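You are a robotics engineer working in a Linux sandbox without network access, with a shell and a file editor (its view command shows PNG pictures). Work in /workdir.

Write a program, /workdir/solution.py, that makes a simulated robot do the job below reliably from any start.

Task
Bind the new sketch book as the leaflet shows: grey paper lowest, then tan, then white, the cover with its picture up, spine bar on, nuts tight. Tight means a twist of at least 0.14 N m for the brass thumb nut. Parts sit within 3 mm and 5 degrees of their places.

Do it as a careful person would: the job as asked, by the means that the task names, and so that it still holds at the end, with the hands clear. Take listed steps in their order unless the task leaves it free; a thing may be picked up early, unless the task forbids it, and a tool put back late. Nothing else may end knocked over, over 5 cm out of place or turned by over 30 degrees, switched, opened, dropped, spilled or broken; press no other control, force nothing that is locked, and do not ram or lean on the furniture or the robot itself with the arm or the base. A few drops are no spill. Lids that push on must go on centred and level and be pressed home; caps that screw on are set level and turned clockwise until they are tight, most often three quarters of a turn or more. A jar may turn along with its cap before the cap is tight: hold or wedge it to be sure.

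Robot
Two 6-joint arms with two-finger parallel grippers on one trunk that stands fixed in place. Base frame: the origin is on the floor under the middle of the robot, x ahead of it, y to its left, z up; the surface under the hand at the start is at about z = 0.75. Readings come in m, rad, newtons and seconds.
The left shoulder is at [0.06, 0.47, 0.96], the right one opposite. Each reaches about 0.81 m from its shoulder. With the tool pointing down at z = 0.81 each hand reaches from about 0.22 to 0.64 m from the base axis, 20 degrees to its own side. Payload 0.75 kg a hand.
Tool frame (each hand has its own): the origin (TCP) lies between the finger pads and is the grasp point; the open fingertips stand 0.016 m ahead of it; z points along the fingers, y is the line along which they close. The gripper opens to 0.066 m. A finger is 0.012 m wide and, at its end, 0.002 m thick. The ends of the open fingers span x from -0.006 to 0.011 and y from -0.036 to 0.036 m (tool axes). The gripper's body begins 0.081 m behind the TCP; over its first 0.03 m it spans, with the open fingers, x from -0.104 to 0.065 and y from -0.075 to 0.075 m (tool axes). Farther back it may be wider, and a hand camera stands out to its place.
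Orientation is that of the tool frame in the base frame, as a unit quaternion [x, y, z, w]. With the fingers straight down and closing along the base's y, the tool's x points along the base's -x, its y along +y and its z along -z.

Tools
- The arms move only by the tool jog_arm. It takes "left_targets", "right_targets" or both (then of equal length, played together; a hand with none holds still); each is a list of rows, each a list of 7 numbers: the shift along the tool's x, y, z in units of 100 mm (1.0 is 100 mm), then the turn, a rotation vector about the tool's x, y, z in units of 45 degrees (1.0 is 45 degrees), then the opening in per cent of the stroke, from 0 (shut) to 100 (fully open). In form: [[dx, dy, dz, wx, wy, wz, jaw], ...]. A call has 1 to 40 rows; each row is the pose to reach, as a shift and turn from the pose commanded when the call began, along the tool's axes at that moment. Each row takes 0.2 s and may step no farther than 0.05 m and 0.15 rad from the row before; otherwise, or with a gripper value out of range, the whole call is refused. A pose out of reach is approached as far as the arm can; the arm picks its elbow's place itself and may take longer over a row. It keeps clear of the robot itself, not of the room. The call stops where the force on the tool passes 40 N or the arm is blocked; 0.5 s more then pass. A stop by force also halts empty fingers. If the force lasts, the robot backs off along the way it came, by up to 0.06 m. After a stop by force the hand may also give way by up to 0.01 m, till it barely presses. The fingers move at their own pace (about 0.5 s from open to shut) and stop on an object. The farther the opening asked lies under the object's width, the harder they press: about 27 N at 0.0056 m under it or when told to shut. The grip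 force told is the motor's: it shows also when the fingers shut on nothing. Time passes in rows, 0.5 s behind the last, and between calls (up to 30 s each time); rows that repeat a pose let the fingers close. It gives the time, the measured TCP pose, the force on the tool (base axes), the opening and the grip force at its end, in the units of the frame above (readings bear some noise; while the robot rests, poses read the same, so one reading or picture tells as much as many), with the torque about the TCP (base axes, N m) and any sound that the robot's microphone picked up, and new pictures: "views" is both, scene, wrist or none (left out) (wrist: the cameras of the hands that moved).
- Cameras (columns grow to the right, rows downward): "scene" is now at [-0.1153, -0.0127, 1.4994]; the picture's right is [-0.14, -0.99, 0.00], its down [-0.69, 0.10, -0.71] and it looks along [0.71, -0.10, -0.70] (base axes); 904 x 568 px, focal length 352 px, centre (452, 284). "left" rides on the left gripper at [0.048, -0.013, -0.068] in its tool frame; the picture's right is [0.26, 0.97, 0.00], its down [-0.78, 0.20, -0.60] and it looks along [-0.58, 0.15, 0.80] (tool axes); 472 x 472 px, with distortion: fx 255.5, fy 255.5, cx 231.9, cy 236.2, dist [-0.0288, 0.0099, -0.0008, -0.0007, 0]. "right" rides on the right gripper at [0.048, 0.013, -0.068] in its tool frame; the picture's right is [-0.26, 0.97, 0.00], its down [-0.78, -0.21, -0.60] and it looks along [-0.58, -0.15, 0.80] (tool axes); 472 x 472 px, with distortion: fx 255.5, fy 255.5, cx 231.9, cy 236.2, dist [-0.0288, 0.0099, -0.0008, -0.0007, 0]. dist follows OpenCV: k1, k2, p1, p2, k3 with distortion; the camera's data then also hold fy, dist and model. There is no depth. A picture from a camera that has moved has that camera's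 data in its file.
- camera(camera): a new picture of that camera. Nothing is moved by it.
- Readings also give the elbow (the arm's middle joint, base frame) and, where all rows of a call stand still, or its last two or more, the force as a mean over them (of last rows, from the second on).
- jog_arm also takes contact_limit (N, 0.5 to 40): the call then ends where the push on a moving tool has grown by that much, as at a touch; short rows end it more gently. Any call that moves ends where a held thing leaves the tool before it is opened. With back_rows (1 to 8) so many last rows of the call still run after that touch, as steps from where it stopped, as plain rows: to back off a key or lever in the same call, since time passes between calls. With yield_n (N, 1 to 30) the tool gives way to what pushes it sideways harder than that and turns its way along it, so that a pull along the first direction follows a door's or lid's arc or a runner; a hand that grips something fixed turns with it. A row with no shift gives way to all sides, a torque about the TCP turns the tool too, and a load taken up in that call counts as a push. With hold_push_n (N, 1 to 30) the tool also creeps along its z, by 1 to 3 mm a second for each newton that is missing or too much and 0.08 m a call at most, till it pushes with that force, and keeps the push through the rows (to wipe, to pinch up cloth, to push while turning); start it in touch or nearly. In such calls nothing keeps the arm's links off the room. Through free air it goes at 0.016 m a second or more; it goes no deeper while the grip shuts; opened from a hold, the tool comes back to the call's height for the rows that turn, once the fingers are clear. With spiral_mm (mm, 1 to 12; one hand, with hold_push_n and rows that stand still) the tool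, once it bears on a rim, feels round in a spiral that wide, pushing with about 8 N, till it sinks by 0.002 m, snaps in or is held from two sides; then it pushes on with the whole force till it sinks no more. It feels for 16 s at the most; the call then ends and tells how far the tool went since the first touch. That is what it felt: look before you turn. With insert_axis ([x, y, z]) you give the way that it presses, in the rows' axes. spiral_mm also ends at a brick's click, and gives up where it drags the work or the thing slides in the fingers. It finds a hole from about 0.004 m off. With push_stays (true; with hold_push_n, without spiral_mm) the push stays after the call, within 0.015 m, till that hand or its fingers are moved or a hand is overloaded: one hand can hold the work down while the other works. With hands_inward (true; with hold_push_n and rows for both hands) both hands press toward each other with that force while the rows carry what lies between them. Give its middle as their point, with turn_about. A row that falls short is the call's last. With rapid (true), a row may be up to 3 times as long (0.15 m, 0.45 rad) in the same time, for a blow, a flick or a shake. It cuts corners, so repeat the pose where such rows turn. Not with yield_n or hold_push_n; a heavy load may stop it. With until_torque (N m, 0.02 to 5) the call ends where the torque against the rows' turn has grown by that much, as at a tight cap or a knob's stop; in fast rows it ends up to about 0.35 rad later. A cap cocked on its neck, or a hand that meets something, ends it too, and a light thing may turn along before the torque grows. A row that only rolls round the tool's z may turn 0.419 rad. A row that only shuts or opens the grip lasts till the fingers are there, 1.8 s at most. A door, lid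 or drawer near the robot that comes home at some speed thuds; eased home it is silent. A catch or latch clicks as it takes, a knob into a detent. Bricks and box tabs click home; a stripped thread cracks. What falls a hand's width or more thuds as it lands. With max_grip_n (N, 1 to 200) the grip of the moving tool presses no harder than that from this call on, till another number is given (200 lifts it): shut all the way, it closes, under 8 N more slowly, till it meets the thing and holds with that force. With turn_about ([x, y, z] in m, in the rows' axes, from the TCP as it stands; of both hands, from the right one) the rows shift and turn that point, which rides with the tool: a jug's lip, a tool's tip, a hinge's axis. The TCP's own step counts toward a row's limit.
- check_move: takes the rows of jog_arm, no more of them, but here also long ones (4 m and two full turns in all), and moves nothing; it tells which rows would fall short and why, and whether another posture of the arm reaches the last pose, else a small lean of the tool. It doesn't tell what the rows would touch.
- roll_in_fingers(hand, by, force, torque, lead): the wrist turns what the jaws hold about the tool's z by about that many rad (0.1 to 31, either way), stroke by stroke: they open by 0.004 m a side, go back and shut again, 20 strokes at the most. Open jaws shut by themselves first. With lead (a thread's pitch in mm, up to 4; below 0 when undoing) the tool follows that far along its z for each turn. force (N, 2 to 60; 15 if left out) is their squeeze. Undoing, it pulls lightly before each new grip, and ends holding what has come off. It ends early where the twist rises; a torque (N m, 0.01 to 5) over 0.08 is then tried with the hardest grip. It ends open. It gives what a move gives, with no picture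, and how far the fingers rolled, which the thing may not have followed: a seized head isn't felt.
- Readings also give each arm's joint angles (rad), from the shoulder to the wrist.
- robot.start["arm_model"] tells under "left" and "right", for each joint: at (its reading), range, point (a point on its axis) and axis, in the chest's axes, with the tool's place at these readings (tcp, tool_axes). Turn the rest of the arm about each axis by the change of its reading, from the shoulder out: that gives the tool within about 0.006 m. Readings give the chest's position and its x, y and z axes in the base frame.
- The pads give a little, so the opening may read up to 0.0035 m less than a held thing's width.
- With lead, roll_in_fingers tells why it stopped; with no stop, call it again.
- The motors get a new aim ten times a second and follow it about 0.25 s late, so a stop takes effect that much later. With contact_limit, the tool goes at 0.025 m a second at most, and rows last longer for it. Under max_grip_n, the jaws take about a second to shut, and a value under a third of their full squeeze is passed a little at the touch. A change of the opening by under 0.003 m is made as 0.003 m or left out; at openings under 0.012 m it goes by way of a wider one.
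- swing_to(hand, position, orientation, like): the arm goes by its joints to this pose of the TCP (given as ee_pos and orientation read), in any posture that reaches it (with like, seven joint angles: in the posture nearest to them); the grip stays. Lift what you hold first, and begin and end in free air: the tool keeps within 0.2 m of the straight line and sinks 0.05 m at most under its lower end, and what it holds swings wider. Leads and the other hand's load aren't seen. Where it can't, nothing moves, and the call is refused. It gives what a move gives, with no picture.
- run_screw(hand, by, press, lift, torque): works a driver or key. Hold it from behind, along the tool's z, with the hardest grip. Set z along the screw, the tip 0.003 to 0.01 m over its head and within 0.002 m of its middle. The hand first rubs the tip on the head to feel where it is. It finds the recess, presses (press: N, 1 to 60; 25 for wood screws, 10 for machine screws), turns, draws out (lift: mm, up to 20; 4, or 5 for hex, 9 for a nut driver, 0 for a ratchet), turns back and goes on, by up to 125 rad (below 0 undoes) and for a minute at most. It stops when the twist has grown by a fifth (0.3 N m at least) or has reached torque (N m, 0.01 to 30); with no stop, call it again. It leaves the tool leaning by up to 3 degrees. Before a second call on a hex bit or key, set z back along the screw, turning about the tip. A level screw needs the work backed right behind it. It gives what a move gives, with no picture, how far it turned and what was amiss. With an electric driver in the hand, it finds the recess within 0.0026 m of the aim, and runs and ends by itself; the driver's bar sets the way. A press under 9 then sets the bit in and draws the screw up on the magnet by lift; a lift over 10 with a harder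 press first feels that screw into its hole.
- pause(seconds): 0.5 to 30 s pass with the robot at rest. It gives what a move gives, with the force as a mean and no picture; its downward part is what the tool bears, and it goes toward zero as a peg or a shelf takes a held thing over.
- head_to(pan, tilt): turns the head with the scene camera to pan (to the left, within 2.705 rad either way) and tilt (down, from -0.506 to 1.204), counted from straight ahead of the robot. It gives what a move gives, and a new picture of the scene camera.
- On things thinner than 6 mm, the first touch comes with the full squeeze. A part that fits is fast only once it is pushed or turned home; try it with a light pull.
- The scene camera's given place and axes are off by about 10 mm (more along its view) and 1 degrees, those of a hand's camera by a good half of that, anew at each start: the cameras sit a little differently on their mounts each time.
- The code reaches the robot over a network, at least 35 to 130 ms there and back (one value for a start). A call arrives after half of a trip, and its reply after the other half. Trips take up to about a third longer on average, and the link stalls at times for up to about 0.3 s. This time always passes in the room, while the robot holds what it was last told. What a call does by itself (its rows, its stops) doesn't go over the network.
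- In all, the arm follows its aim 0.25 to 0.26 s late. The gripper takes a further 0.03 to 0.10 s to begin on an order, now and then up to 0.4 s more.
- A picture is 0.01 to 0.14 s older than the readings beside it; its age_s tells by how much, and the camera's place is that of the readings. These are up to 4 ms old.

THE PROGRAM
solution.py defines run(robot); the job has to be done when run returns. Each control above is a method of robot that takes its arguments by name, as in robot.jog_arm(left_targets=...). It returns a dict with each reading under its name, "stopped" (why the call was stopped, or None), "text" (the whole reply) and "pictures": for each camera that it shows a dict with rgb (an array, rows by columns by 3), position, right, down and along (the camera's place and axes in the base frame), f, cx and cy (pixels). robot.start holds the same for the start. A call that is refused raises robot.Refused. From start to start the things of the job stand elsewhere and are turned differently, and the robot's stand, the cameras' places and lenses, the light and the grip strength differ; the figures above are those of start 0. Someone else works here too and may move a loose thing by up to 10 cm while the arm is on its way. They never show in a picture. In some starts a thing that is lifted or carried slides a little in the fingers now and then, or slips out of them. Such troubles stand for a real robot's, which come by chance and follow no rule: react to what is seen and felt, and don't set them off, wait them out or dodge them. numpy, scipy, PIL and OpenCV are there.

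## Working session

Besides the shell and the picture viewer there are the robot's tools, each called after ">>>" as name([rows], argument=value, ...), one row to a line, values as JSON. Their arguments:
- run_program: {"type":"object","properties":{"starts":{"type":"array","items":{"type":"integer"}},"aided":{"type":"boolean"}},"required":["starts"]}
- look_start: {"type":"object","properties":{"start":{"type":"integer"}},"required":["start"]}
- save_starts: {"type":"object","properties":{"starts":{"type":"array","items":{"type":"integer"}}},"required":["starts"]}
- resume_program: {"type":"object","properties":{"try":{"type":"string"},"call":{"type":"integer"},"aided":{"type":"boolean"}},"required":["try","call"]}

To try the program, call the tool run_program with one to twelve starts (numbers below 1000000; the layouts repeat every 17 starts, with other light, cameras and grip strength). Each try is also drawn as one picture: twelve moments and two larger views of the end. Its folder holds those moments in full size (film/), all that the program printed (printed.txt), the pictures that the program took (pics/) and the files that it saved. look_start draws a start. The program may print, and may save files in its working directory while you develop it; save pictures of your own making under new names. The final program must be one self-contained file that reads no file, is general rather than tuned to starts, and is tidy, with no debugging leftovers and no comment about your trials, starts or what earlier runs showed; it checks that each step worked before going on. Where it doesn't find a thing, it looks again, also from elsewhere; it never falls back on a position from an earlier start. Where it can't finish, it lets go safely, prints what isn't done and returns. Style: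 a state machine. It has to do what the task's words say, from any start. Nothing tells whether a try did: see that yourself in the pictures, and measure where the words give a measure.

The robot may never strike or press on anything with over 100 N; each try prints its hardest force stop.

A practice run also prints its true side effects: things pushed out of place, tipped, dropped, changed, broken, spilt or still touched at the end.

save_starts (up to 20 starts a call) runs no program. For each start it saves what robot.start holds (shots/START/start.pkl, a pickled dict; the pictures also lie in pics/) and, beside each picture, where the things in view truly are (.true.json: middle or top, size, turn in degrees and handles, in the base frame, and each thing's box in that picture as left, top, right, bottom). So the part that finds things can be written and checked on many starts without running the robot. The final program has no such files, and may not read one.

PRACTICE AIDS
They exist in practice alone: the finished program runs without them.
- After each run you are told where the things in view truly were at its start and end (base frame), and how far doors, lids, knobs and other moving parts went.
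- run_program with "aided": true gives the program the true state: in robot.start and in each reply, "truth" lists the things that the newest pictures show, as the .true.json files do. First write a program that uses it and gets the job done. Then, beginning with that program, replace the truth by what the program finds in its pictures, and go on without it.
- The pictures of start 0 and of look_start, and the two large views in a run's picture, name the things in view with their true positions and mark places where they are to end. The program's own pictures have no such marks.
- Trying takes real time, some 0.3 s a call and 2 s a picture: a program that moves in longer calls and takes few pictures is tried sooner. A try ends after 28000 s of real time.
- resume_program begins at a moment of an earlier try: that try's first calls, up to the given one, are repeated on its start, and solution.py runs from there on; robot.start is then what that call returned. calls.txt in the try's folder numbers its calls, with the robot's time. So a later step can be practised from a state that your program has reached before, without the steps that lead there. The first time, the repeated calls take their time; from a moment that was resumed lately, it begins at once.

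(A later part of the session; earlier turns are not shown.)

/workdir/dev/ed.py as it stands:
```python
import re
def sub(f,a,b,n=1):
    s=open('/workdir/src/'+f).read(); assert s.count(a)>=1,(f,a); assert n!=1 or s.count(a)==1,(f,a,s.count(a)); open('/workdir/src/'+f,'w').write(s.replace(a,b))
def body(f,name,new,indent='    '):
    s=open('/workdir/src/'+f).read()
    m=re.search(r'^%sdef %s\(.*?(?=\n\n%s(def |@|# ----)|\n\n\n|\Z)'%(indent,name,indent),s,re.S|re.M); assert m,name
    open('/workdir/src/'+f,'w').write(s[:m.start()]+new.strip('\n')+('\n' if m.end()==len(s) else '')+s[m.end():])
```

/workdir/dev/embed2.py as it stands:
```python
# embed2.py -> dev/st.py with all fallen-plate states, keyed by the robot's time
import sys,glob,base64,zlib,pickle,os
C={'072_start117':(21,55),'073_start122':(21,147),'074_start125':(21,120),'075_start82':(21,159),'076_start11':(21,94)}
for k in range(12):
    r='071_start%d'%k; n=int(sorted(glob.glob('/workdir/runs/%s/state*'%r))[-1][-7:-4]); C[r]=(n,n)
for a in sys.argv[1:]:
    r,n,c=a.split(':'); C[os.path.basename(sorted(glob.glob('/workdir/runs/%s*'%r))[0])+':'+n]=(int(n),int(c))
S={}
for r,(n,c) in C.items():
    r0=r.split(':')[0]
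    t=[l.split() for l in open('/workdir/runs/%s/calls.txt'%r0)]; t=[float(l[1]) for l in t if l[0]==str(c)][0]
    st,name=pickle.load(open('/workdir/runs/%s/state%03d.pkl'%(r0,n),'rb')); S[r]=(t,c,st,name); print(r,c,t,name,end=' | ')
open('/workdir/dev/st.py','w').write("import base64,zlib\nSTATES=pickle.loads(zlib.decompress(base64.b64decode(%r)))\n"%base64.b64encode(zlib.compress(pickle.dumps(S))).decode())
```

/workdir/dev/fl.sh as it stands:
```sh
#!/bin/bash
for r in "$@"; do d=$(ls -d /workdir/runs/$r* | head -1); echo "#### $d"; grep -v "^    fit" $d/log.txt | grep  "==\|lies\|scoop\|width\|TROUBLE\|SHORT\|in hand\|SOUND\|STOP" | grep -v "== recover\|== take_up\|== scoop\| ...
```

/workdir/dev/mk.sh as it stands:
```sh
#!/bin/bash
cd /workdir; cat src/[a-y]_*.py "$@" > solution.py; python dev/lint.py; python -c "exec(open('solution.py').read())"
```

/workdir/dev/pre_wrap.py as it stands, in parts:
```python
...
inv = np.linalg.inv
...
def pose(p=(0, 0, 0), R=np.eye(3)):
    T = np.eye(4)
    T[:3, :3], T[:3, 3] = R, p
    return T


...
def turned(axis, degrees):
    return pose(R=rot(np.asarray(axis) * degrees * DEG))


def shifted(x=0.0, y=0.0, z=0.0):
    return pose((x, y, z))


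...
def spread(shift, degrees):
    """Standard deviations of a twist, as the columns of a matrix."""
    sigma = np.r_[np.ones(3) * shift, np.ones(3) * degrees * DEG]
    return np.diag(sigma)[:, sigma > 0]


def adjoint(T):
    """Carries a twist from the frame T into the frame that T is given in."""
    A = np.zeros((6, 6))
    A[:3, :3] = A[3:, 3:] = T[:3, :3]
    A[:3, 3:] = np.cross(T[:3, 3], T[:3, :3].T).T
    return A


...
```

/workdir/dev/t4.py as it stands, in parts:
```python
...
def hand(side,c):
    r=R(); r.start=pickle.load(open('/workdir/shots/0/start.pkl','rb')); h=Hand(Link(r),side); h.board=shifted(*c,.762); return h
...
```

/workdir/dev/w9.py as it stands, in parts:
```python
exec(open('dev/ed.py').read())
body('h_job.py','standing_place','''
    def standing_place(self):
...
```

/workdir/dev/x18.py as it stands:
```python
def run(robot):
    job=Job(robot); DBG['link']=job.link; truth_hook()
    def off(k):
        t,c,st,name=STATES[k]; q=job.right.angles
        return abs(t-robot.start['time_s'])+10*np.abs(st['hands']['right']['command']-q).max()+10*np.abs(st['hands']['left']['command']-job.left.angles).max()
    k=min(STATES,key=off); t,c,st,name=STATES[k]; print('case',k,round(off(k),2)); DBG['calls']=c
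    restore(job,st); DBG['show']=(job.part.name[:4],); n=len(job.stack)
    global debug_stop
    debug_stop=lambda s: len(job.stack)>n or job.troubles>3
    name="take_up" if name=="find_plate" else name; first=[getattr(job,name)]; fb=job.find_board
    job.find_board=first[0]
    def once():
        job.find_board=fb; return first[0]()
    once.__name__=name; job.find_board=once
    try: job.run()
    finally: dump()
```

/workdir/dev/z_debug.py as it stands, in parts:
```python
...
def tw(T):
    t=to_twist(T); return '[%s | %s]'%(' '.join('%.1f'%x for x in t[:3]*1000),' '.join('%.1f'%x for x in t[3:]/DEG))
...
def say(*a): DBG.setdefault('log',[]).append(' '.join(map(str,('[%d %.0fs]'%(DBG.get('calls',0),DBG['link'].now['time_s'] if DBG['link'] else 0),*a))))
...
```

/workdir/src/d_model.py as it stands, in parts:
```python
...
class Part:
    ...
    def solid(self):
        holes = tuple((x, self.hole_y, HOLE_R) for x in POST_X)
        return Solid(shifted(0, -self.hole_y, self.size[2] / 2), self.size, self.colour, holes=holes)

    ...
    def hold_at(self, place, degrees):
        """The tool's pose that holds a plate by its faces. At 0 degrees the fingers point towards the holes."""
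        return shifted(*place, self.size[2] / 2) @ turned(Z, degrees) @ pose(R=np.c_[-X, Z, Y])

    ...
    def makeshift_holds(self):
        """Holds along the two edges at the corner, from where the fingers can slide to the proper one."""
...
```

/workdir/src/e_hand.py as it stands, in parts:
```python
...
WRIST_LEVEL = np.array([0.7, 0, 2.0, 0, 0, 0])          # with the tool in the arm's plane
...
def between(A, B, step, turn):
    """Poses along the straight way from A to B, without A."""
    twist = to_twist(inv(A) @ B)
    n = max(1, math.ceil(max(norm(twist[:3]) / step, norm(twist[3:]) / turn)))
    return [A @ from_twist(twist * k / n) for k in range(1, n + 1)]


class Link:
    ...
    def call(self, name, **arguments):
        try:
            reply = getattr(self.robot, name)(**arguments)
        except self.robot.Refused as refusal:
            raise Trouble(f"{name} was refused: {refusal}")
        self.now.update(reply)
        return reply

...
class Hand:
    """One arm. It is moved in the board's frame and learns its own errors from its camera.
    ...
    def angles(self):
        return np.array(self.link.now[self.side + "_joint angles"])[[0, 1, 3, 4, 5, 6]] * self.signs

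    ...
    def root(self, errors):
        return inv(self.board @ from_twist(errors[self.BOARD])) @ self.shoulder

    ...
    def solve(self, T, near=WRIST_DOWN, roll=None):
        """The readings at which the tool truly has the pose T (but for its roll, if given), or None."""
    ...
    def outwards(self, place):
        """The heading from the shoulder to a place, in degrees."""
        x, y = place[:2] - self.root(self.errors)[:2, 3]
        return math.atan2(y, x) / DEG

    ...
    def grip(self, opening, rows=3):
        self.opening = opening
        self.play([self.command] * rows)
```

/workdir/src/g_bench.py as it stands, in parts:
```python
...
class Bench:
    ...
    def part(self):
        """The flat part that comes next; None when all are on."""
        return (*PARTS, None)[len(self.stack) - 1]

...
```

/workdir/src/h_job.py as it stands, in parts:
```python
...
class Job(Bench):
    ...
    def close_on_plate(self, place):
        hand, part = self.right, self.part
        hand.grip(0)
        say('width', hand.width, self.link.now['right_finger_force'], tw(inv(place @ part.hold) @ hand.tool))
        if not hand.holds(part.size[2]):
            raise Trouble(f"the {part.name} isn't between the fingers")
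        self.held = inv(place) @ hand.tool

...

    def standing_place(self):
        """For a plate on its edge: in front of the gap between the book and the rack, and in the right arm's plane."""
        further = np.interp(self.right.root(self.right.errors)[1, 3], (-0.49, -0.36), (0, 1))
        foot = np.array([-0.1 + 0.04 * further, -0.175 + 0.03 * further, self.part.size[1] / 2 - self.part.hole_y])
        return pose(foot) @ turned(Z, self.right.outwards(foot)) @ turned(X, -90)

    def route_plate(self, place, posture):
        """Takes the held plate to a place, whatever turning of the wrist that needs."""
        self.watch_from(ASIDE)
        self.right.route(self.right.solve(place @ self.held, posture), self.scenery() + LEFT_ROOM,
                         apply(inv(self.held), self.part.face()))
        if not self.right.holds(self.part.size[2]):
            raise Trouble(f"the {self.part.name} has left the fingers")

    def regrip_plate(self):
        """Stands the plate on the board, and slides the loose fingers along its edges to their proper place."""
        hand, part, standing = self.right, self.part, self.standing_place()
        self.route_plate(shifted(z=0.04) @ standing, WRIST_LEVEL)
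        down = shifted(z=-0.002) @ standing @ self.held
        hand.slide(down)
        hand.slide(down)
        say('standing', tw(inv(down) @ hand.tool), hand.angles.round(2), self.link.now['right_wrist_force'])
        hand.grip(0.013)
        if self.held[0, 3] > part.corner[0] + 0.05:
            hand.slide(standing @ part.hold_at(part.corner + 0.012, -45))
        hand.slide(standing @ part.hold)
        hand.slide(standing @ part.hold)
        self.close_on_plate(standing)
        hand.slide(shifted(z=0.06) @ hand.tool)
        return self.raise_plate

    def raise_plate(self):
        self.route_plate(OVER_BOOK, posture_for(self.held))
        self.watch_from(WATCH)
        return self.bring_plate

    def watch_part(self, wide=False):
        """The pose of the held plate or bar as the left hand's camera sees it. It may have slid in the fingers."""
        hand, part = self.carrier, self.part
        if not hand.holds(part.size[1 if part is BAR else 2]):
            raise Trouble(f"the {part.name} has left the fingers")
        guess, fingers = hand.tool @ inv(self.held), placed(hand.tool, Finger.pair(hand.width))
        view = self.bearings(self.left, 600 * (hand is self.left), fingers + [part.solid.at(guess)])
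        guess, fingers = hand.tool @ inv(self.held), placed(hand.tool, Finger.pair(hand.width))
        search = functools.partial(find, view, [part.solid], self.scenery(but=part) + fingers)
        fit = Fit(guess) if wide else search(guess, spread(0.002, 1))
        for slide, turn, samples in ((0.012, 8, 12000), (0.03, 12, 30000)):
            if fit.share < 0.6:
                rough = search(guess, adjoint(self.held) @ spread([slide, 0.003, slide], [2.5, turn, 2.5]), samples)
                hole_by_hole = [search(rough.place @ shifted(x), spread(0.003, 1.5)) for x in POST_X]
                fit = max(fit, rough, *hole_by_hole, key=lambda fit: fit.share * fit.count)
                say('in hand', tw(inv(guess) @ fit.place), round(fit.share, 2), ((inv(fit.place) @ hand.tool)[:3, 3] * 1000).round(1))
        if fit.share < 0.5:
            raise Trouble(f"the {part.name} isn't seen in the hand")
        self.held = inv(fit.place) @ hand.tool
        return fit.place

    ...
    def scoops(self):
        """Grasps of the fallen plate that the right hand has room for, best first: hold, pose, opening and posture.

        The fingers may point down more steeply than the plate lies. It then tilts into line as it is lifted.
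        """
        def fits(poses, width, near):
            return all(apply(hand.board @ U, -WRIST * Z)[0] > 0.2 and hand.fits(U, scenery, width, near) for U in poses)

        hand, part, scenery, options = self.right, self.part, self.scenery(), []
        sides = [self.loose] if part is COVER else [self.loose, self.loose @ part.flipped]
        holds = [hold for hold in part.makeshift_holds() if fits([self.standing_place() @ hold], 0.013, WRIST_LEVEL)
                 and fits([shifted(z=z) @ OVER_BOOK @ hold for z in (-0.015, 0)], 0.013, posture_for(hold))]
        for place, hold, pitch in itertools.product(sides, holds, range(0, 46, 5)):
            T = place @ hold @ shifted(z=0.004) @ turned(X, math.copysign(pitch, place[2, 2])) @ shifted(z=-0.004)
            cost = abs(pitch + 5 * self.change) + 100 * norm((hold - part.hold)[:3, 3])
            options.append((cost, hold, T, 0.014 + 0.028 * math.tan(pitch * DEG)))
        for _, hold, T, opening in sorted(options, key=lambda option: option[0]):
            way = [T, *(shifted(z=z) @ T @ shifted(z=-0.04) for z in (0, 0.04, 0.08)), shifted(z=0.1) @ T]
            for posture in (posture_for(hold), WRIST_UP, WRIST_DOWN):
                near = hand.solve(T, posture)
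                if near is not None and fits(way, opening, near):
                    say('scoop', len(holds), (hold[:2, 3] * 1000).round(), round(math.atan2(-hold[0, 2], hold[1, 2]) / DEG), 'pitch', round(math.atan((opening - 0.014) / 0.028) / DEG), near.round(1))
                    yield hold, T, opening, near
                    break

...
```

```bash
cd /workdir && ls runs/093_start10 | grep state | tr '\n' ' '; grep -n "standing" runs/093_start10/log.txt runs/089_start7/log.txt runs/084_start3/log.txt | cut -c1-170
python dev/embed2.py 093:148:148 089:86:86 >/dev/null; cat > dev/x19.py <<'EOF'
_slide=Hand.slide
def slide(self,T):
    P=between(self.tool,T,0.025,0.3)
    for U in P:
        _slide(self,U); self.link.call('camera',camera='scene'); say('tool',tw(self.tool)[:24],self.width)
Hand.slide=slide
EOF
sed 's/debug_stop=lambda s: .*/debug_stop=lambda s: s.__name__=="raise_plate"/' dev/x18.py > /tmp/x18b.py; dev/mk.sh dev/z_debug.py dev/st.py dev/x19.py /tmp/x18b.py
```

```text
state122.pkl state129.pkl state134.pkl state143.pkl state146.pkl state148.pkl state157.pkl state160.pkl state162.pkl state163.pkl state164.pkl state167.pkl state169.pkl state170.pkl state171.pkl state173.pkl state175.pkl state176.pkl state177.pkl state179.pkl state181.pkl runs/093_start10/log.txt:80:[152 211s] standing [-4.8 -0.3 -0.6 | -0.0 -0.9 -1.0] [ 0.85  0.14  2.67 -0.   -0.48 -0.03] [-2.1, -2.0, 14.8]
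runs/089_start7/log.txt:138:[91 162s] standing [-4.0 0.1 -0.9 | -0.4 -0.8 -1.2] [ 0.82  0.27  2.46  0.07 -0.43 -0.01] [-1.3, -2.6, 10.2]
runs/084_start3/log.txt:208:[189 309s] standing [-2.3 0.7 -0.1 | -0.3 -0.6 0.2] [ 0.84  0.67  2.51 -0.03 -1.39 -0.07] [-5.9, -4.2, 11.2]
runs/084_start3/log.txt:231:[203 345s] standing [-2.7 -0.3 -0.3 | 0.6 -0.4 -0.1] [ 0.84  0.6   2.57 -0.02 -1.5  -0.08] [-5.2, -4.4, 8.8]
```

>>> resume_program(try="093_start10", call=148, aided=true)

```text
start 10: the program ran to its end; ended at 224 s after 26 calls; force stops 0; side effects: sb front is still touched; picture: runs/094_start10/film.png
truly, at the start (base frame, m): back cover with posts middle [0.425, 0.005, 0.804], turned -90.0 degrees; grey paper block middle [0.415, -0.245, 0.86], turned 161.0 degrees; tan paper block middle [0.415, -0.335, 0.86], turned 138.0 degrees; white paper block middle [0.415, -0.2, 0.86], turned 146.0 degrees; front cover with daisies middle [0.415, -0.288, 0.863], turned 90.0 degrees; spine bar middle [0.415, 0.18, 0.776], turned -90.0 degrees; brass thumb nut middle [0.331, 0.315, 0.769], turned -77.0 degrees; brass thumb nut middle [0.49, 0.364, 0.756], turned -13.0 degrees; brass thumb nut middle [0.557, 0.277, 0.769], turned 32.0 degrees; binding drawing board middle [0.515, -0.03, 0.773], turned -90.0 degrees; leaflet middle [0.672, -0.03, 0.895], turned -90.0 degrees
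truly, at the end (base frame, m): back cover with posts middle [0.424, 0.006, 0.804], turned -90.0 degrees; grey paper block middle [0.424, 0.007, 0.792], turned -90.0 degrees; tan paper block middle [0.427, 0.008, 0.797], turned -89.0 degrees; white paper block middle [0.423, 0.008, 0.802], turned -91.0 degrees; front cover with daisies middle [0.351, -0.145, 0.932], turned 50.0 degrees; spine bar middle [0.415, 0.18, 0.776], turned -90.0 degrees; brass thumb nut middle [0.331, 0.315, 0.769], turned -77.0 degrees; brass thumb nut middle [0.49, 0.364, 0.756], turned -13.0 degrees; brass thumb nut middle [0.557, 0.277, 0.769], turned 32.0 degrees; binding drawing board middle [0.515, -0.03, 0.773], turned -90.0 degrees; leaflet middle [0.672, -0.03, 0.895], turned -90.0 degrees
case 093_start10:148 0.2
```

```bash
cd /workdir && grep "truth\|tool\|width\|standing" runs/094_start10/log.txt | cut -c1-110; ls runs/094_start10/pics | tr '\n' ' '; python - <<'EOF'
import glob,cv2,numpy as np
fs=sorted(glob.glob('/workdir/runs/094_start10/pics/*scene.png'))[-10:]
ims=[cv2.resize(cv2.imread(f)[130:370,400:640],None,fx=1.25,fy=1.25) for f in fs]
while len(ims)<10: ims.append(ims[0]*0)
cv2.imwrite('/workdir/v/a.png',np.vstack([np.hstack(ims[:5]),np.hstack(ims[5:])]))
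EOF
```

```text
[152 209s]      truth fron[0.328, -0.166, 0.874] y130.0 t91
[152 209s] tool [-141.2 -220.2 87.3 | -5 0.002
[154 210s]      truth fron[0.327, -0.164, 0.857] y138.0 t92
[154 210s] tool [-141.6 -218.6 69.8 | -5 0.002
[156 211s]      truth fron[0.328, -0.162, 0.858] y139.0 t91
[156 211s] tool [-141.1 -217.2 69.5 | -5 0.002
[156 211s] standing [-4.9 0.2 -0.9 | -0.1 -1.1 -1.0] [ 0.85  0.14  2.67  0.   -0.48 -0.03] [-3.9, -3.9, 14.8]
[159 214s]      truth fron[0.312, -0.151, 0.853] y148.0 t112
[159 214s] tool [-137.4 -216.1 79.7 | -5 0.0132
[161 215s]      truth fron[0.314, -0.144, 0.859] y139.0 t114
[161 215s] tool [-130.2 -208.8 99.7 | -5 0.0132
[163 216s]      truth fron[0.323, -0.139, 0.867] y123.0 t110
[163 216s] tool [-124.1 -201.5 118.9 | - 0.0132
[165 218s]      truth fron[0.333, -0.135, 0.872] y107.0 t105
[165 218s] tool [-117.1 -195.8 139.1 | - 0.0132
[167 219s]      truth fron[0.332, -0.135, 0.872] y107.0 t105
[167 219s] tool [-117.8 -194.2 140.0 | - 0.0132
[168 220s] width 0.002 30.5 [0.5 0.2 0.2 | -0.2 0.1 -0.0]
[170 221s]      truth fron[0.35, -0.143, 0.891] y50.0 t91
[170 221s] tool [-118.1 -194.2 156.1 | - 0.002
[172 223s]      truth fron[0.349, -0.142, 0.914] y50.0 t91
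[172 223s] tool [-118.4 -193.2 180.0 | - 0.002
[174 224s]      truth fron[0.351, -0.145, 0.932] y50.0 t91
[174 224s] tool [-117.3 -195.4 197.6 | - 0.002
179_left.json 179_left.png 184_scene.json 184_scene.png 186_scene.json 186_scene.png 188_scene.json 188_scene.png 191_scene.json 191_scene.png 193_scene.json 193_scene.png 195_scene.json 195_scene.png 197_scene.json 197_scene.png 199_scene.json 199_scene.png 202_scene.json 202_scene.png 204_scene.json 204_scene.png 206_scene.json 206_scene.png 
```

View /workdir/v/a.png

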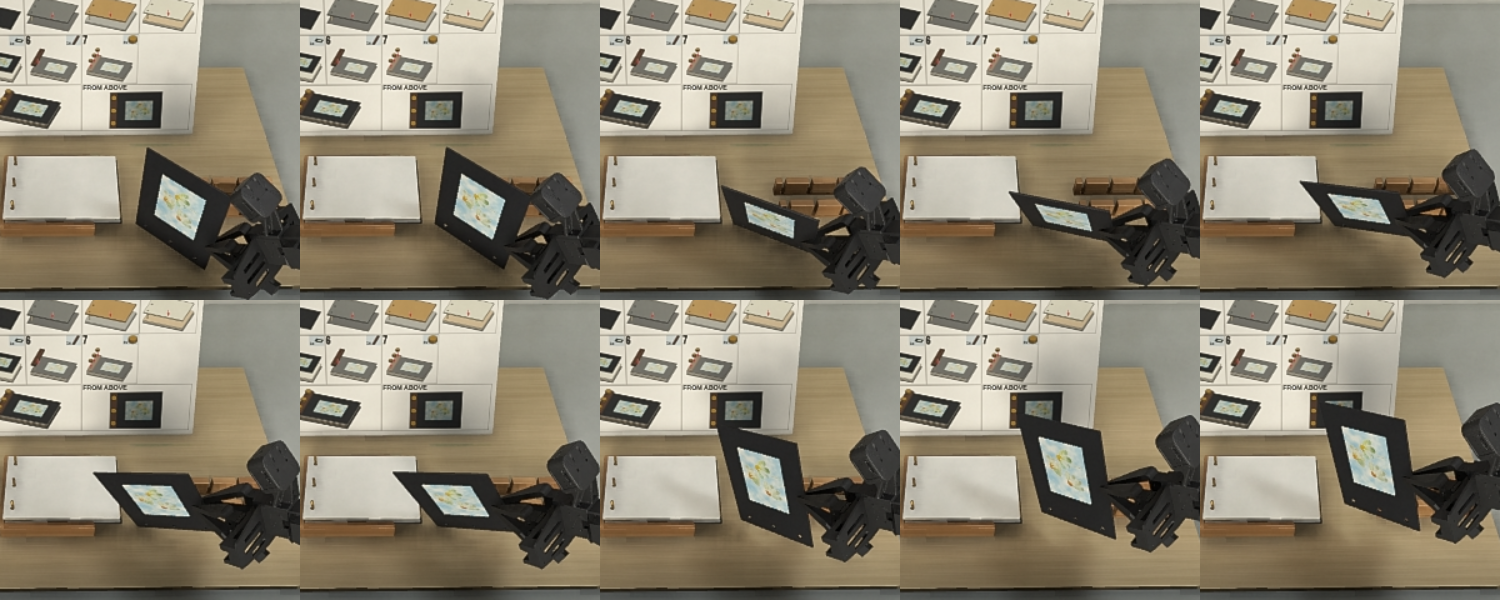

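```bash
cd /workdir && python - <<'EOF'
exec(open('dev/ed.py').read())
sub('h_job.py','''        hand.grip(0.013)
''','''        hand.grip(part.size[2] + 0.003)
''')
EOF
dev/mk.sh dev/z_debug.py dev/st.py dev/x19.py /tmp/x18b.py
```

```text
(no output)
```

>>> resume_program(try="093_start10", call=148, aided=true)

```text
start 10: the program ran to its end; ended at 224 s after 26 calls; force stops 0; side effects: sb front is still touched; picture: runs/095_start10/film.png
truly, at the start (base frame, m): back cover with posts middle [0.425, 0.005, 0.804], turned -90.0 degrees; grey paper block middle [0.415, -0.245, 0.86], turned 161.0 degrees; tan paper block middle [0.415, -0.335, 0.86], turned 138.0 degrees; white paper block middle [0.415, -0.2, 0.86], turned 146.0 degrees; front cover with daisies middle [0.415, -0.288, 0.863], turned 90.0 degrees; spine bar middle [0.415, 0.18, 0.776], turned -90.0 degrees; brass thumb nut middle [0.331, 0.315, 0.769], turned -77.0 degrees; brass thumb nut middle [0.49, 0.364, 0.756], turned -13.0 degrees; brass thumb nut middle [0.557, 0.277, 0.769], turned 32.0 degrees; binding drawing board middle [0.515, -0.03, 0.773], turned -90.0 degrees; leaflet middle [0.672, -0.03, 0.895], turned -90.0 degrees
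truly, at the end (base frame, m): back cover with posts middle [0.424, 0.006, 0.804], turned -90.0 degrees; grey paper block middle [0.424, 0.007, 0.792], turned -90.0 degrees; tan paper block middle [0.427, 0.008, 0.797], turned -89.0 degrees; white paper block middle [0.423, 0.008, 0.802], turned -91.0 degrees; front cover with daisies middle [0.331, -0.164, 0.916], turned 112.0 degrees; spine bar middle [0.415, 0.18, 0.776], turned -90.0 degrees; brass thumb nut middle [0.331, 0.315, 0.769], turned -77.0 degrees; brass thumb nut middle [0.49, 0.364, 0.756], turned -13.0 degrees; brass thumb nut middle [0.557, 0.277, 0.769], turned 32.0 degrees; binding drawing board middle [0.515, -0.03, 0.773], turned -90.0 degrees; leaflet middle [0.672, -0.03, 0.895], turned -90.0 degrees
case 093_start10:148 0.2
```

>>> resume_program(try="089_start7", call=86, aided=true)

```text
start 7: the program ran to its end; ended at 175 s after 27 calls; force stops 0; side effects: sb grey is still touched; picture: runs/096_start7/film.png
truly, at the start (base frame, m): back cover with posts middle [0.475, 0.055, 0.804], turned -90.0 degrees; grey paper block middle [0.465, -0.195, 0.86], turned 164.0 degrees; tan paper block middle [0.465, -0.285, 0.86], turned 144.0 degrees; white paper block middle [0.465, -0.15, 0.86], turned 151.0 degrees; front cover with daisies middle [0.465, -0.238, 0.863], turned 90.0 degrees; spine bar middle [0.465, 0.23, 0.776], turned -90.0 degrees; brass thumb nut middle [0.334, 0.353, 0.769], turned -82.0 degrees; brass thumb nut middle [0.355, 0.175, 0.769], turned -92.0 degrees; brass thumb nut middle [0.34, 0.287, 0.769], turned 83.0 degrees; daisy card set middle [0.59, -0.657, 0.759], turned -93.0 degrees; red paint tin middle [0.69, -0.657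, 0.76], turned -87.0 degrees
truly, at the end (base frame, m): back cover with posts middle [0.475, 0.044, 0.804], turned -90.0 degrees; grey paper block middle [0.373, -0.115, 0.914], turned 110.0 degrees; tan paper block middle [0.465, -0.285, 0.86], turned -168.0 degrees; white paper block middle [0.465, -0.15, 0.86], turned -176.0 degrees; front cover with daisies middle [0.465, -0.238, 0.863], turned 90.0 degrees; spine bar middle [0.465, 0.23, 0.776], turned -90.0 degrees; brass thumb nut middle [0.334, 0.353, 0.769], turned -82.0 degrees; brass thumb nut middle [0.355, 0.175, 0.769], turned -92.0 degrees; brass thumb nut middle [0.34, 0.287, 0.769], turned 83.0 degrees; binding drawing board middle [0.565, 0.02, 0.773], turned -90.0 degrees; leaflet middle [0.722, 0.02, 0.895], turned -90.0 degrees
case 089_start7:86 0.76
```

```bash
cd /workdir && for r in 095_start10 096_start7; do grep "truth\|tool\|width\|standing" runs/$r/log.txt | cut -c1-110 | paste - - | sed 's/  */ /g'; done
```

```text
[152 209s] truth fron[0.329, -0.167, 0.874] y117.0 t91	[152 209s] tool [-141.0 -221.6 87.0 | -5 0.002
[154 210s] truth fron[0.327, -0.162, 0.857] y138.0 t92	[154 210s] tool [-141.8 -217.5 69.6 | -5 0.002
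[156 211s] truth fron[0.328, -0.163, 0.858] y139.0 t91	[156 211s] tool [-141.1 -217.7 69.1 | -5 0.002
[156 211s] standing [-4.3 -0.1 -0.9 | -0.1 -0.9 -0.8] [ 0.84 0.14 2.67 -0.01 -0.48 -0.02] [-3.5, -2.4, 15.1]	[159 213s] truth fron[0.333, -0.167, 0.857] y-43.0 t86
[159 213s] tool [-137.0 -215.6 79.5 | -5 0.0059	[161 215s] truth fron[0.334, -0.168, 0.857] y-49.0 t81
[161 215s] tool [-131.9 -208.4 98.8 | -5 0.0059	[163 216s] truth fron[0.333, -0.166, 0.857] y-50.0 t81
[163 216s] tool [-124.3 -201.3 120.7 | - 0.0059	[165 218s] truth fron[0.331, -0.163, 0.857] y-50.0 t83
[165 218s] tool [-117.6 -195.6 139.6 | - 0.0059	[167 218s] truth fron[0.331, -0.163, 0.857] y-50.0 t83
[167 218s] tool [-117.9 -193.7 139.9 | - 0.0059	[168 220s] width 0.002 30.7 [-0.4 0.5 0.4 | -0.2 0.1 -0.3]
[170 221s] truth fron[0.331, -0.164, 0.874] y105.0 t91	[170 221s] tool [-117.7 -193.6 156.7 | - 0.002
[172 222s] truth fron[0.331, -0.164, 0.897] y112.0 t91	[172 222s] tool [-118.4 -194.0 179.5 | - 0.002
[174 223s] truth fron[0.331, -0.164, 0.916] y112.0 t91	[174 223s] tool [-118.2 -194.0 199.3 | - 0.002
[91 160s] truth grey[0.373, -0.118, 0.871] y116.0 t90	[91 160s] tool [-144.5 -219.9 78.5 | -5 0.0043
[93 161s] truth grey[0.374, -0.116, 0.856] y139.0 t91	[93 161s] tool [-143.7 -218.1 62.4 | -5 0.0043
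[95 162s] truth grey[0.375, -0.116, 0.856] y138.0 t91	[95 162s] tool [-142.5 -217.3 62.4 | -5 0.0043
[95 162s] standing [-4.0 -0.7 -0.6 | -0.2 -0.9 -0.9] [ 0.82 0.27 2.46 0.08 -0.44 -0.01] [0.1, -0.3, 8.2]	[98 164s] truth grey[0.375, -0.116, 0.855] y138.0 t90
[98 164s] tool [-143.7 -215.6 75.0 | -5 0.0083	[100 166s] truth grey[0.373, -0.115, 0.856] y139.0 t92
[100 166s] tool [-140.2 -213.9 98.5 | -5 0.0083	[102 167s] truth grey[0.376, -0.118, 0.856] y-42.0 t89
[102 167s] tool [-137.1 -212.8 117.9 | - 0.0083	[104 168s] truth grey[0.376, -0.117, 0.855] y138.0 t90
[104 168s] tool [-136.0 -210.5 138.1 | - 0.0083	[106 169s] truth grey[0.376, -0.117, 0.855] y138.0 t90
[106 169s] tool [-136.0 -209.9 138.8 | - 0.0083	[107 171s] width 0.0043 23.8 [0.1 0.9 0.1 | -0.1 0.2 -0.4]
[109 172s] truth grey[0.373, -0.117, 0.872] y82.0 t90	[109 172s] tool [-137.8 -210.3 156.1 | - 0.0043
[111 173s] truth grey[0.374, -0.116, 0.894] y101.0 t91	[111 173s] tool [-136.3 -209.3 177.7 | - 0.0043
[113 175s] truth grey[0.373, -0.115, 0.913] y110.0 t90	[113 175s] tool [-138.0 -208.6 196.8 | - 0.0043
```

```bash
cd /workdir && python - <<'EOF'
exec(open('dev/ed.py').read())
body('h_job.py','standing_place','''
    def standing_place(self, hold):
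        """For a plate on its edge: in front of the gap between the book and the rack, and in the right arm's plane."""
        hand = self.right
        further = np.interp(hand.root(hand.errors)[1, 3], (-0.49, -0.36), (0, 1))
        foot = np.array([-0.1 + 0.04 * further, -0.175 + 0.03 * further, self.part.size[1] / 2 - self.part.hole_y])
        places = [pose(foot) @ turned(Z, hand.outwards(foot)) @ shifted(x) @ turned(X, -90)
                  for x in (0, -0.02, 0.015, -0.04)]
        return next((T for T in places
                     if all(hand.solve(shifted(z=z) @ T @ hold, WRIST_LEVEL) is not None for z in (-0.002, 0.03))),
                    places[0])
''')
sub('h_job.py','self.right, self.part, self.standing_place()','self.right, self.part, self.standing_place(self.held)')
sub('h_job.py','shifted(z=0.04) @ standing, WRIST_LEVEL','shifted(z=0.03) @ standing, WRIST_LEVEL')
sub('h_job.py','''        holds = [hold for hold in part.makeshift_holds() if fits([self.standing_place() @ hold], 0.013, WRIST_LEVEL)
''','''        standing = self.standing_place(part.hold)
        holds = [hold for hold in part.makeshift_holds() if fits([standing @ hold], 0.013, WRIST_LEVEL)
''')
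sub('h_job.py','((0.012, 8, 12000), (0.03, 12, 30000))','((0.012, 8, 12000), (0.03, 12, 30000), (0.04, 25, 60000))')
EOF
python dev/embed2.py 090:104:104 093:162:162 089:98:98 >/dev/null; dev/mk.sh dev/z_debug.py dev/st.py dev/x18.py; sed -i 's/job.troubles>3/job.troubles>st["extra"]["troubles"]+3/' dev/x18.py;  dev/mk.sh dev/z_debug.py dev/st.py dev/x18.py
```

```text
(no output)
```

>>> resume_program(try="090_start11", call=104, aided=true)

```text
start 11: the program ran to its end; ended at 256 s after 34 calls; force stops 0; side effects: none; picture: runs/097_start11/film.png
truly, at the start (base frame, m): back cover with posts middle [0.425, 0.055, 0.804], turned -90.0 degrees; grey paper block middle [0.415, -0.195, 0.86], turned 159.0 degrees; tan paper block middle [0.415, -0.285, 0.86], turned 137.0 degrees; white paper block middle [0.415, -0.15, 0.86], turned 145.0 degrees; front cover with daisies middle [0.415, -0.238, 0.863], turned 90.0 degrees; spine bar middle [0.415, 0.23, 0.776], turned -90.0 degrees; brass thumb nut middle [0.353, 0.359, 0.769], turned 59.0 degrees; brass thumb nut middle [0.497, 0.192, 0.769], turned -27.0 degrees; brass thumb nut middle [0.456, 0.358, 0.769], turned -6.0 degrees; binding drawing board middle [0.515, 0.02, 0.773], turned -90.0 degrees; leaflet middle [0.672, 0.02, 0.895], turned -90.0 degrees
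truly, at the end (base frame, m): back cover with posts middle [0.424, 0.055, 0.804], turned -90.0 degrees; grey paper block middle [0.424, 0.056, 0.792], turned -90.0 degrees; tan paper block middle [0.415, -0.285, 0.86], turned -171.0 degrees; white paper block middle [0.417, -0.15, 0.86], turned -2.0 degrees; front cover with daisies middle [0.415, -0.238, 0.863], turned 90.0 degrees; spine bar middle [0.415, 0.23, 0.776], turned -90.0 degrees; brass thumb nut middle [0.353, 0.359, 0.769], turned 59.0 degrees; brass thumb nut middle [0.497, 0.192, 0.769], turned -27.0 degrees; brass thumb nut middle [0.456, 0.358, 0.769], turned -6.0 degrees; binding drawing board middle [0.515, 0.02, 0.773], turned -90.0 degrees; leaflet middle [0.672, 0.02, 0.895], turned -90.0 degrees
case 090_start11:104 0.25
```

>>> resume_program(try="093_start10", call=162, aided=true)

```text
start 10: the program ran to its end; ended at 267 s after 20 calls; force stops 0; side effects: sb front is still touched; picture: runs/098_start10/film.png
truly, at the start (base frame, m): back cover with posts middle [0.425, 0.005, 0.804], turned -90.0 degrees; grey paper block middle [0.415, -0.245, 0.86], turned 161.0 degrees; tan paper block middle [0.415, -0.335, 0.86], turned 138.0 degrees; white paper block middle [0.415, -0.2, 0.86], turned 146.0 degrees; front cover with daisies middle [0.415, -0.288, 0.863], turned 90.0 degrees; spine bar middle [0.415, 0.18, 0.776], turned -90.0 degrees; brass thumb nut middle [0.331, 0.315, 0.769], turned -77.0 degrees; brass thumb nut middle [0.49, 0.364, 0.756], turned -13.0 degrees; brass thumb nut middle [0.557, 0.277, 0.769], turned 32.0 degrees; binding drawing board middle [0.515, -0.03, 0.773], turned -90.0 degrees; leaflet middle [0.672, -0.03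, 0.895], turned -90.0 degrees
truly, at the end (base frame, m): back cover with posts middle [0.424, 0.006, 0.804], turned -90.0 degrees; grey paper block middle [0.424, 0.007, 0.792], turned -90.0 degrees; tan paper block middle [0.427, 0.008, 0.797], turned -89.0 degrees; white paper block middle [0.423, 0.008, 0.802], turned -91.0 degrees; front cover with daisies middle [0.425, -0.055, 0.925], turned -90.0 degrees; spine bar middle [0.415, 0.18, 0.776], turned -90.0 degrees; brass thumb nut middle [0.331, 0.315, 0.769], turned -77.0 degrees; brass thumb nut middle [0.49, 0.364, 0.756], turned -13.0 degrees; brass thumb nut middle [0.557, 0.277, 0.769], turned 32.0 degrees; binding drawing board middle [0.515, -0.03, 0.773], turned -90.0 degrees; leaflet middle [0.672, -0.03, 0.895], turned -90.0 degrees
case 093_start10:162 0.2
regrip_plate: the right arm has no posture for where it is to go
regrip_plate: the right arm has no posture for where it is to go
regrip_plate: the right arm has no posture for where it is to go
regrip_plate: the right arm has no posture for where it is to go
```

>>> resume_program(try="089_start7", call=98, aided=true)

```text
start 7: the program crashed; ended at 185 s after 2 calls; force stops 0; side effects: sb grey is still touched; picture: runs/099_start7/film.png
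truly, at the start (base frame, m): back cover with posts middle [0.475, 0.055, 0.804], turned -90.0 degrees; grey paper block middle [0.465, -0.195, 0.86], turned 164.0 degrees; tan paper block middle [0.465, -0.285, 0.86], turned 144.0 degrees; white paper block middle [0.465, -0.15, 0.86], turned 151.0 degrees; front cover with daisies middle [0.465, -0.238, 0.863], turned 90.0 degrees; spine bar middle [0.465, 0.23, 0.776], turned -90.0 degrees; brass thumb nut middle [0.334, 0.353, 0.769], turned -82.0 degrees; brass thumb nut middle [0.355, 0.175, 0.769], turned -92.0 degrees; brass thumb nut middle [0.34, 0.287, 0.769], turned 83.0 degrees; daisy card set middle [0.59, -0.657, 0.759], turned -93.0 degrees; red paint tin middle [0.69, -0.657, 0.76], turned -87.0 degrees
truly, at the end (base frame, m): back cover with posts middle [0.475, 0.044, 0.804], turned -90.0 degrees; grey paper block middle [0.489, -0.014, 0.93], turned -60.0 degrees; tan paper block middle [0.465, -0.285, 0.86], turned -167.0 degrees; white paper block middle [0.465, -0.15, 0.86], turned -175.0 degrees; front cover with daisies middle [0.465, -0.238, 0.863], turned 90.0 degrees; spine bar middle [0.465, 0.23, 0.776], turned -90.0 degrees; brass thumb nut middle [0.334, 0.353, 0.769], turned -82.0 degrees; brass thumb nut middle [0.355, 0.175, 0.769], turned -92.0 degrees; brass thumb nut middle [0.34, 0.287, 0.769], turned 83.0 degrees; binding drawing board middle [0.565, 0.02, 0.773], turned -90.0 degrees; leaflet middle [0.722, 0.02, 0.895], turned -90.0 degrees
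case 089_start7:98 0.19
Traceback (most recent call last):
  File "solution.py", line 2324, in run
    try: job.run()
         ~~~~~~~^^
  File "solution.py", line 1364, in run
    state = state()
  File "solution.py", line 2322, in once
    job.find_board=fb; return first[0]()
                              ~~~~~~~~^^
  File "solution.py", line 1623, in bring_plate
    self.watch_part(wide=True)
    ~~~~~~~~~~~~~~~^^^^^^^^^^^
  File "solution.py", line 1606, in watch_part
    rough = search(guess, adjoint(self.held) @ spread([slide, 0.003, slide], [2.5, turn, 2.5]), samples)
  File "solution.py", line 391, in find
    fit = locate(view, model, placed(back, scenery), back @ guess, sigma, samples, spacing)
  File "solution.py", line 2268, in locate
    fit=_locate(view,model,others,guess,sigma,*a,**k)
  File "solution.py", line 377, in locate
    score = edges.score(guess, z @ sigma.T, reach) - 0.003 * (z * z).sum(1)
            ~~~~~~~~~~~^^^^^^^^^^^^^^^^^^^^^^^^^^^
  File "solution.py", line 288, in score
    steps = self.view.colours(pixels + side, reach / 2) - self.view.colours(pixels - side, reach / 2)
            ~~~~~~~~~~~~~~~~~^^^^^^^^^^^^^^^^^^^^^^^^^^
  File "solution.py", line 246, in colours
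    values = cv2.remap(self._blurred[blur], grid, None, cv2.INTER_LINEAR, borderMode=cv2.BORDER_REPLICATE)
cv2.error: OpenCV(4.12.0) /io/opencv/modules/imgproc/src/imgwarp.cpp:1713: error: (-215:Assertion failed) dst.cols < SHRT_MAX && dst.rows < SHRT_MAX && src.cols < SHRT_MAX && src.rows < SHRT_MAX in function 'remap'
```

```bash
cd /workdir && N=16 dev/fl.sh 097 098 099
```

```text
#### /workdir/runs/097_start11
[104 204s] == regrip_plate
[113 228s] width 0.0042 33.1 [-0.3 0.2 -0.3 | -0.3 -0.1 0.0]
[114 230s] == raise_plate
[117 241s] == bring_plate
[119 241s] in hand [2.1 -2.7 0.7 | 0.2 -0.0 -0.2] 0.93 [ -51.4 -122.9    2.4]
[120 244s] == thread_part
[134 250s] == release_plate
#### /workdir/runs/098_start10
[162 230s] == regrip_plate
[163 233s] TROUBLE the right arm has no posture for where it is to go
[164 235s] == raise_plate
[167 241s] == bring_plate
[169 241s] in hand [1.7 0.4 0.3 | -0.2 0.7 -0.0] 0.73 [-80.9 -58.2   2.6]
[169 241s] == regrip_plate
[170 246s] TROUBLE the right arm has no posture for where it is to go
[171 247s] == raise_plate
[173 252s] == bring_plate
[175 252s] in hand [-0.6 -0.1 0.3 | 0.1 0.1 0.0] 0.71 [-80.4 -58.1   2.2]
[175 252s] == regrip_plate
[176 256s] TROUBLE the right arm has no posture for where it is to go
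[177 258s] == raise_plate
[179 263s] == bring_plate
[181 263s] in hand [0.1 -0.3 -0.4 | -0.0 0.2 0.1] 0.73 [-80.5 -57.6   2.3]
[181 263s] == regrip_plate
#### /workdir/runs/099_start7
[98 185s] == bring_plate
[100 185s] in hand [-20.3 -6.3 -13.5 | -5.4 0.1 1.9] 0.38 [ -34.3 -117.3    4.2]
[100 185s] in hand [26.7 -5.7 -15.7 | -5.3 4.2 0.1] 0.32 [ -78.3 -118.7    0.6]
```

```bash
cd /workdir && python - <<'EOF'
exec(open('dev/ed.py').read())
sub('h_job.py','(0.04, 25, 60000))','(0.04, 25, 30000))')
body('h_job.py','standing_place','''
    def standing_place(self):
        """For a plate on its edge: in front of the gap between the book and the rack, and in the right arm's plane."""
        further = np.interp(self.right.root(self.right.errors)[1, 3], (-0.49, -0.36), (0, 1))
        foot = np.array([-0.1 + 0.04 * further, -0.175 + 0.03 * further, self.part.size[1] / 2 - self.part.hole_y])
        return pose(foot) @ turned(Z, self.right.outwards(foot)) @ turned(X, -90)
''')
body('h_job.py','regrip_plate','''
    def regrip_plate(self):
        """Stands the plate on the board, and slides the loose fingers along its edges to their proper place.

        Where the arm's reach asks for it, the plate is set down nearer, or on its far corner.
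        """
        hand, part = self.right, self.part
        corner = shifted(*(part.corner + part.size[:2]))
        for nearer, tilt in ((0, 0), (0.02, 0), (0.04, 0), (0, 10), (0, 20), (0, 30)):
            standing = self.standing_place() @ shifted(-nearer)
            place = shifted(z=-0.002) @ standing @ corner @ turned(Z, tilt) @ inv(corner)
            if all(hand.solve(shifted(z=z) @ place @ self.held, WRIST_LEVEL) is not None for z in (0, 0.035)):
                break
        self.route_plate(shifted(z=0.035) @ place, WRIST_LEVEL)
        hand.slide(place @ self.held)
        hand.slide(place @ self.held)
        say('standing', nearer, tilt, tw(inv(place @ self.held) @ hand.tool), hand.angles.round(2), self.link.now['right_wrist_force'])
        hand.grip(part.size[2] + 0.003)
        if self.held[0, 3] > part.corner[0] + 0.05:
            hand.slide(standing @ part.hold_at(part.corner + 0.012, -45))
        hand.slide(standing @ part.hold)
        hand.slide(standing @ part.hold)
        self.close_on_plate(standing)
        hand.slide(shifted(z=0.06) @ hand.tool)
        return self.raise_plate
''')
sub('h_job.py','''        standing = self.standing_place(part.hold)
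        holds = [hold for hold in part.makeshift_holds() if fits([standing @ hold], 0.013, WRIST_LEVEL)
''','''        holds = [hold for hold in part.makeshift_holds() if fits([self.standing_place() @ hold], 0.013, WRIST_LEVEL)
''')
EOF
dev/mk.sh dev/z_debug.py dev/st.py dev/x18.py
```

```text
(no output)
```

>>> resume_program(try="093_start10", call=162, aided=true)

```text
start 10: the program ran to its end; ended at 283 s after 49 calls; force stops 0; side effects: none; picture: runs/100_start10/film.png
truly, at the start (base frame, m): back cover with posts middle [0.425, 0.005, 0.804], turned -90.0 degrees; grey paper block middle [0.415, -0.245, 0.86], turned 161.0 degrees; tan paper block middle [0.415, -0.335, 0.86], turned 138.0 degrees; white paper block middle [0.415, -0.2, 0.86], turned 146.0 degrees; front cover with daisies middle [0.415, -0.288, 0.863], turned 90.0 degrees; spine bar middle [0.415, 0.18, 0.776], turned -90.0 degrees; brass thumb nut middle [0.331, 0.315, 0.769], turned -77.0 degrees; brass thumb nut middle [0.49, 0.364, 0.756], turned -13.0 degrees; brass thumb nut middle [0.557, 0.277, 0.769], turned 32.0 degrees; binding drawing board middle [0.515, -0.03, 0.773], turned -90.0 degrees; leaflet middle [0.672, -0.03, 0.895], turned -90.0 degrees
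truly, at the end (base frame, m): back cover with posts middle [0.425, 0.005, 0.804], turned -90.0 degrees; grey paper block middle [0.425, 0.006, 0.792], turned -90.0 degrees; tan paper block middle [0.428, 0.007, 0.797], turned -89.0 degrees; white paper block middle [0.424, 0.008, 0.802], turned -90.0 degrees; front cover with daisies middle [0.424, 0.004, 0.806], turned -90.0 degrees; spine bar middle [0.415, 0.18, 0.776], turned -90.0 degrees; brass thumb nut middle [0.331, 0.315, 0.769], turned -77.0 degrees; brass thumb nut middle [0.49, 0.364, 0.756], turned -13.0 degrees; brass thumb nut middle [0.557, 0.277, 0.769], turned 32.0 degrees; binding drawing board middle [0.515, -0.03, 0.773], turned -90.0 degrees; leaflet middle [0.672, -0.03, 0.895], turned -90.0 degrees
case 093_start10:162 0.2
```

>>> resume_program(try="089_start7", call=98, aided=true)

```text
start 7: the program ran to its end; ended at 231 s after 20 calls; force stops 0; side effects: sb grey is still touched; picture: runs/101_start7/film.png
truly, at the start (base frame, m): back cover with posts middle [0.475, 0.055, 0.804], turned -90.0 degrees; grey paper block middle [0.465, -0.195, 0.86], turned 164.0 degrees; tan paper block middle [0.465, -0.285, 0.86], turned 144.0 degrees; white paper block middle [0.465, -0.15, 0.86], turned 151.0 degrees; front cover with daisies middle [0.465, -0.238, 0.863], turned 90.0 degrees; spine bar middle [0.465, 0.23, 0.776], turned -90.0 degrees; brass thumb nut middle [0.334, 0.353, 0.769], turned -82.0 degrees; brass thumb nut middle [0.355, 0.175, 0.769], turned -92.0 degrees; brass thumb nut middle [0.34, 0.287, 0.769], turned 83.0 degrees; daisy card set middle [0.59, -0.657, 0.759], turned -93.0 degrees; red paint tin middle [0.69, -0.657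, 0.76], turned -87.0 degrees
truly, at the end (base frame, m): back cover with posts middle [0.475, 0.044, 0.804], turned -90.0 degrees; grey paper block middle [0.487, -0.013, 0.931], turned -60.0 degrees; tan paper block middle [0.465, -0.285, 0.86], turned -167.0 degrees; white paper block middle [0.465, -0.15, 0.86], turned -175.0 degrees; front cover with daisies middle [0.465, -0.238, 0.863], turned 90.0 degrees; spine bar middle [0.465, 0.23, 0.776], turned -90.0 degrees; brass thumb nut middle [0.334, 0.353, 0.769], turned -82.0 degrees; brass thumb nut middle [0.355, 0.175, 0.769], turned -92.0 degrees; brass thumb nut middle [0.34, 0.287, 0.769], turned 83.0 degrees; binding drawing board middle [0.565, 0.02, 0.773], turned -90.0 degrees; leaflet middle [0.722, 0.02, 0.895], turned -90.0 degrees
case 089_start7:98 0.19
bring_plate: the grey paper isn't seen in the hand
bring_plate: the grey paper isn't seen in the hand
bring_plate: the grey paper isn't seen in the hand
bring_plate: the grey paper isn't seen in the hand
```

```bash
cd /workdir && N=16 dev/fl.sh 100 101; grep -h standing runs/10[01]*/log.txt
```

```text
#### /workdir/runs/100_start10
[162 230s] == regrip_plate
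[170 247s] width 0.002 30.9 [-0.2 -0.4 0.4 | 0.3 0.1 -0.4]
[171 250s] == raise_plate
[173 256s] == bring_plate
[175 256s] in hand [7.0 -3.5 -3.8 | -0.7 -0.0 -0.3] 0.7 [ -37.5 -122.7    3.4]
[176 260s] == thread_part
[207 275s] == release_plate
#### /workdir/runs/101_start7
[98 185s] == bring_plate
[100 185s] in hand [-19.9 -6.4 -13.2 | -4.0 4.8 0.4] 0.38 [ -32.3 -117.8    4.2]
[100 185s] in hand [26.5 -5.5 -15.2 | -3.7 4.9 0.5] 0.32 [ -79.  -118.3    2.5]
[100 185s] in hand [26.4 -5.8 -15.3 | -3.9 3.4 0.5] 0.32 [ -78.9 -117.9    4.2]
[100 185s] TROUBLE the grey paper isn't seen in the hand
[101 191s] == raise_plate
[104 200s] == bring_plate
[106 200s] in hand [27.1 -6.9 -20.9 | -6.3 1.5 -1.4] 0.34 [ -75.3 -120.4    7.6]
[106 200s] in hand [27.1 -6.9 -20.9 | -6.3 1.5 -1.4] 0.34 [ -75.3 -120.4    7.6]
[106 200s] in hand [-19.5 -5.7 -19.2 | -8.3 1.3 -0.9] 0.42 [ -29.7 -120.2    2.9]
[106 200s] TROUBLE the grey paper isn't seen in the hand
[107 207s] == raise_plate
[110 215s] == bring_plate
[112 215s] in hand [25.1 -3.0 -5.5 | -1.4 0.3 0.1] 0.24 [ -76.  -120.7    3.8]
[112 215s] in hand [26.0 -5.3 -14.9 | -4.4 4.9 -0.1] 0.33 [ -77.1 -119.3    0.9]
[112 215s] in hand [26.0 -5.3 -14.9 | -4.4 4.9 -0.1] 0.33 [ -77.1 -119.3    0.9]
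[166 241s] standing 0 10 [1.0 -1.1 -0.5 | 0.2 0.2 -0.7] [ 0.85  0.63  2.77  0.   -1.68 -0.04] [-0.1, -3.3, 6.3]
```

```bash
cd /workdir && python - <<'EOF'
exec(open('dev/ed.py').read())
sub('h_job.py','''        for slide, turn, samples in ((0.012, 8, 12000), (0.03, 12, 30000), (0.04, 25, 30000)):
            if fit.share < 0.6:
                rough = search(guess, adjoint(self.held) @ spread([slide, 0.003, slide], [2.5, turn, 2.5]), samples)
''','''        for pivot, slip, samples in ((self.held, spread([0.012, 0.003, 0.012], [2.5, 8, 2.5]), 12000),
                                     (self.held, spread([0.03, 0.003, 0.03], [2.5, 12, 2.5]), 30000),
                                     (part.solid.place, spread([0.015, 0.015, 0.002], [1.5, 1.5, 25]), 30000)):
            if fit.share < 0.6:
                rough = search(guess, adjoint(pivot) @ slip, samples)
''')
EOF
dev/mk.sh dev/z_debug.py dev/st.py dev/x18.py
```

```text
(no output)
```

>>> resume_program(try="089_start7", call=98, aided=true)

```text
start 7: the program ran to its end; ended at 273 s after 61 calls; force stops 0; side effects: none; picture: runs/102_start7/film.png
truly, at the start (base frame, m): back cover with posts middle [0.475, 0.055, 0.804], turned -90.0 degrees; grey paper block middle [0.465, -0.195, 0.86], turned 164.0 degrees; tan paper block middle [0.465, -0.285, 0.86], turned 144.0 degrees; white paper block middle [0.465, -0.15, 0.86], turned 151.0 degrees; front cover with daisies middle [0.465, -0.238, 0.863], turned 90.0 degrees; spine bar middle [0.465, 0.23, 0.776], turned -90.0 degrees; brass thumb nut middle [0.334, 0.353, 0.769], turned -82.0 degrees; brass thumb nut middle [0.355, 0.175, 0.769], turned -92.0 degrees; brass thumb nut middle [0.34, 0.287, 0.769],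 turned 83.0 degrees; daisy card set middle [0.59, -0.657, 0.759], turned -93.0 degrees; red paint tin middle [0.69, -0.657, 0.76], turned -87.0 degrees
truly, at the end (base frame, m): back cover with posts middle [0.474, 0.044, 0.804], turned -90.0 degrees; grey paper block middle [0.473, 0.046, 0.792], turned -90.0 degrees; tan paper block middle [0.465, -0.285, 0.86], turned -171.0 degrees; white paper block middle [0.465, -0.15, 0.86], turned -176.0 degrees; front cover with daisies middle [0.465, -0.238, 0.863], turned 90.0 degrees; spine bar middle [0.465, 0.23, 0.776], turned -90.0 degrees; brass thumb nut middle [0.334, 0.353, 0.769], turned -82.0 degrees; brass thumb nut middle [0.355, 0.175, 0.769], turned -92.0 degrees; brass thumb nut middle [0.34, 0.287, 0.769], turned 83.0 degrees; binding drawing board middle [0.565, 0.02, 0.773], turned -90.0 degrees; leaflet middle [0.722, 0.02, 0.895], turned -90.0 degrees
case 089_start7:98 0.19
bring_plate: the grey paper isn't seen in the hand
wipe_plate: the grey paper had to be wiped into its place
wipe_plate: the grey paper had to be wiped into its place
```

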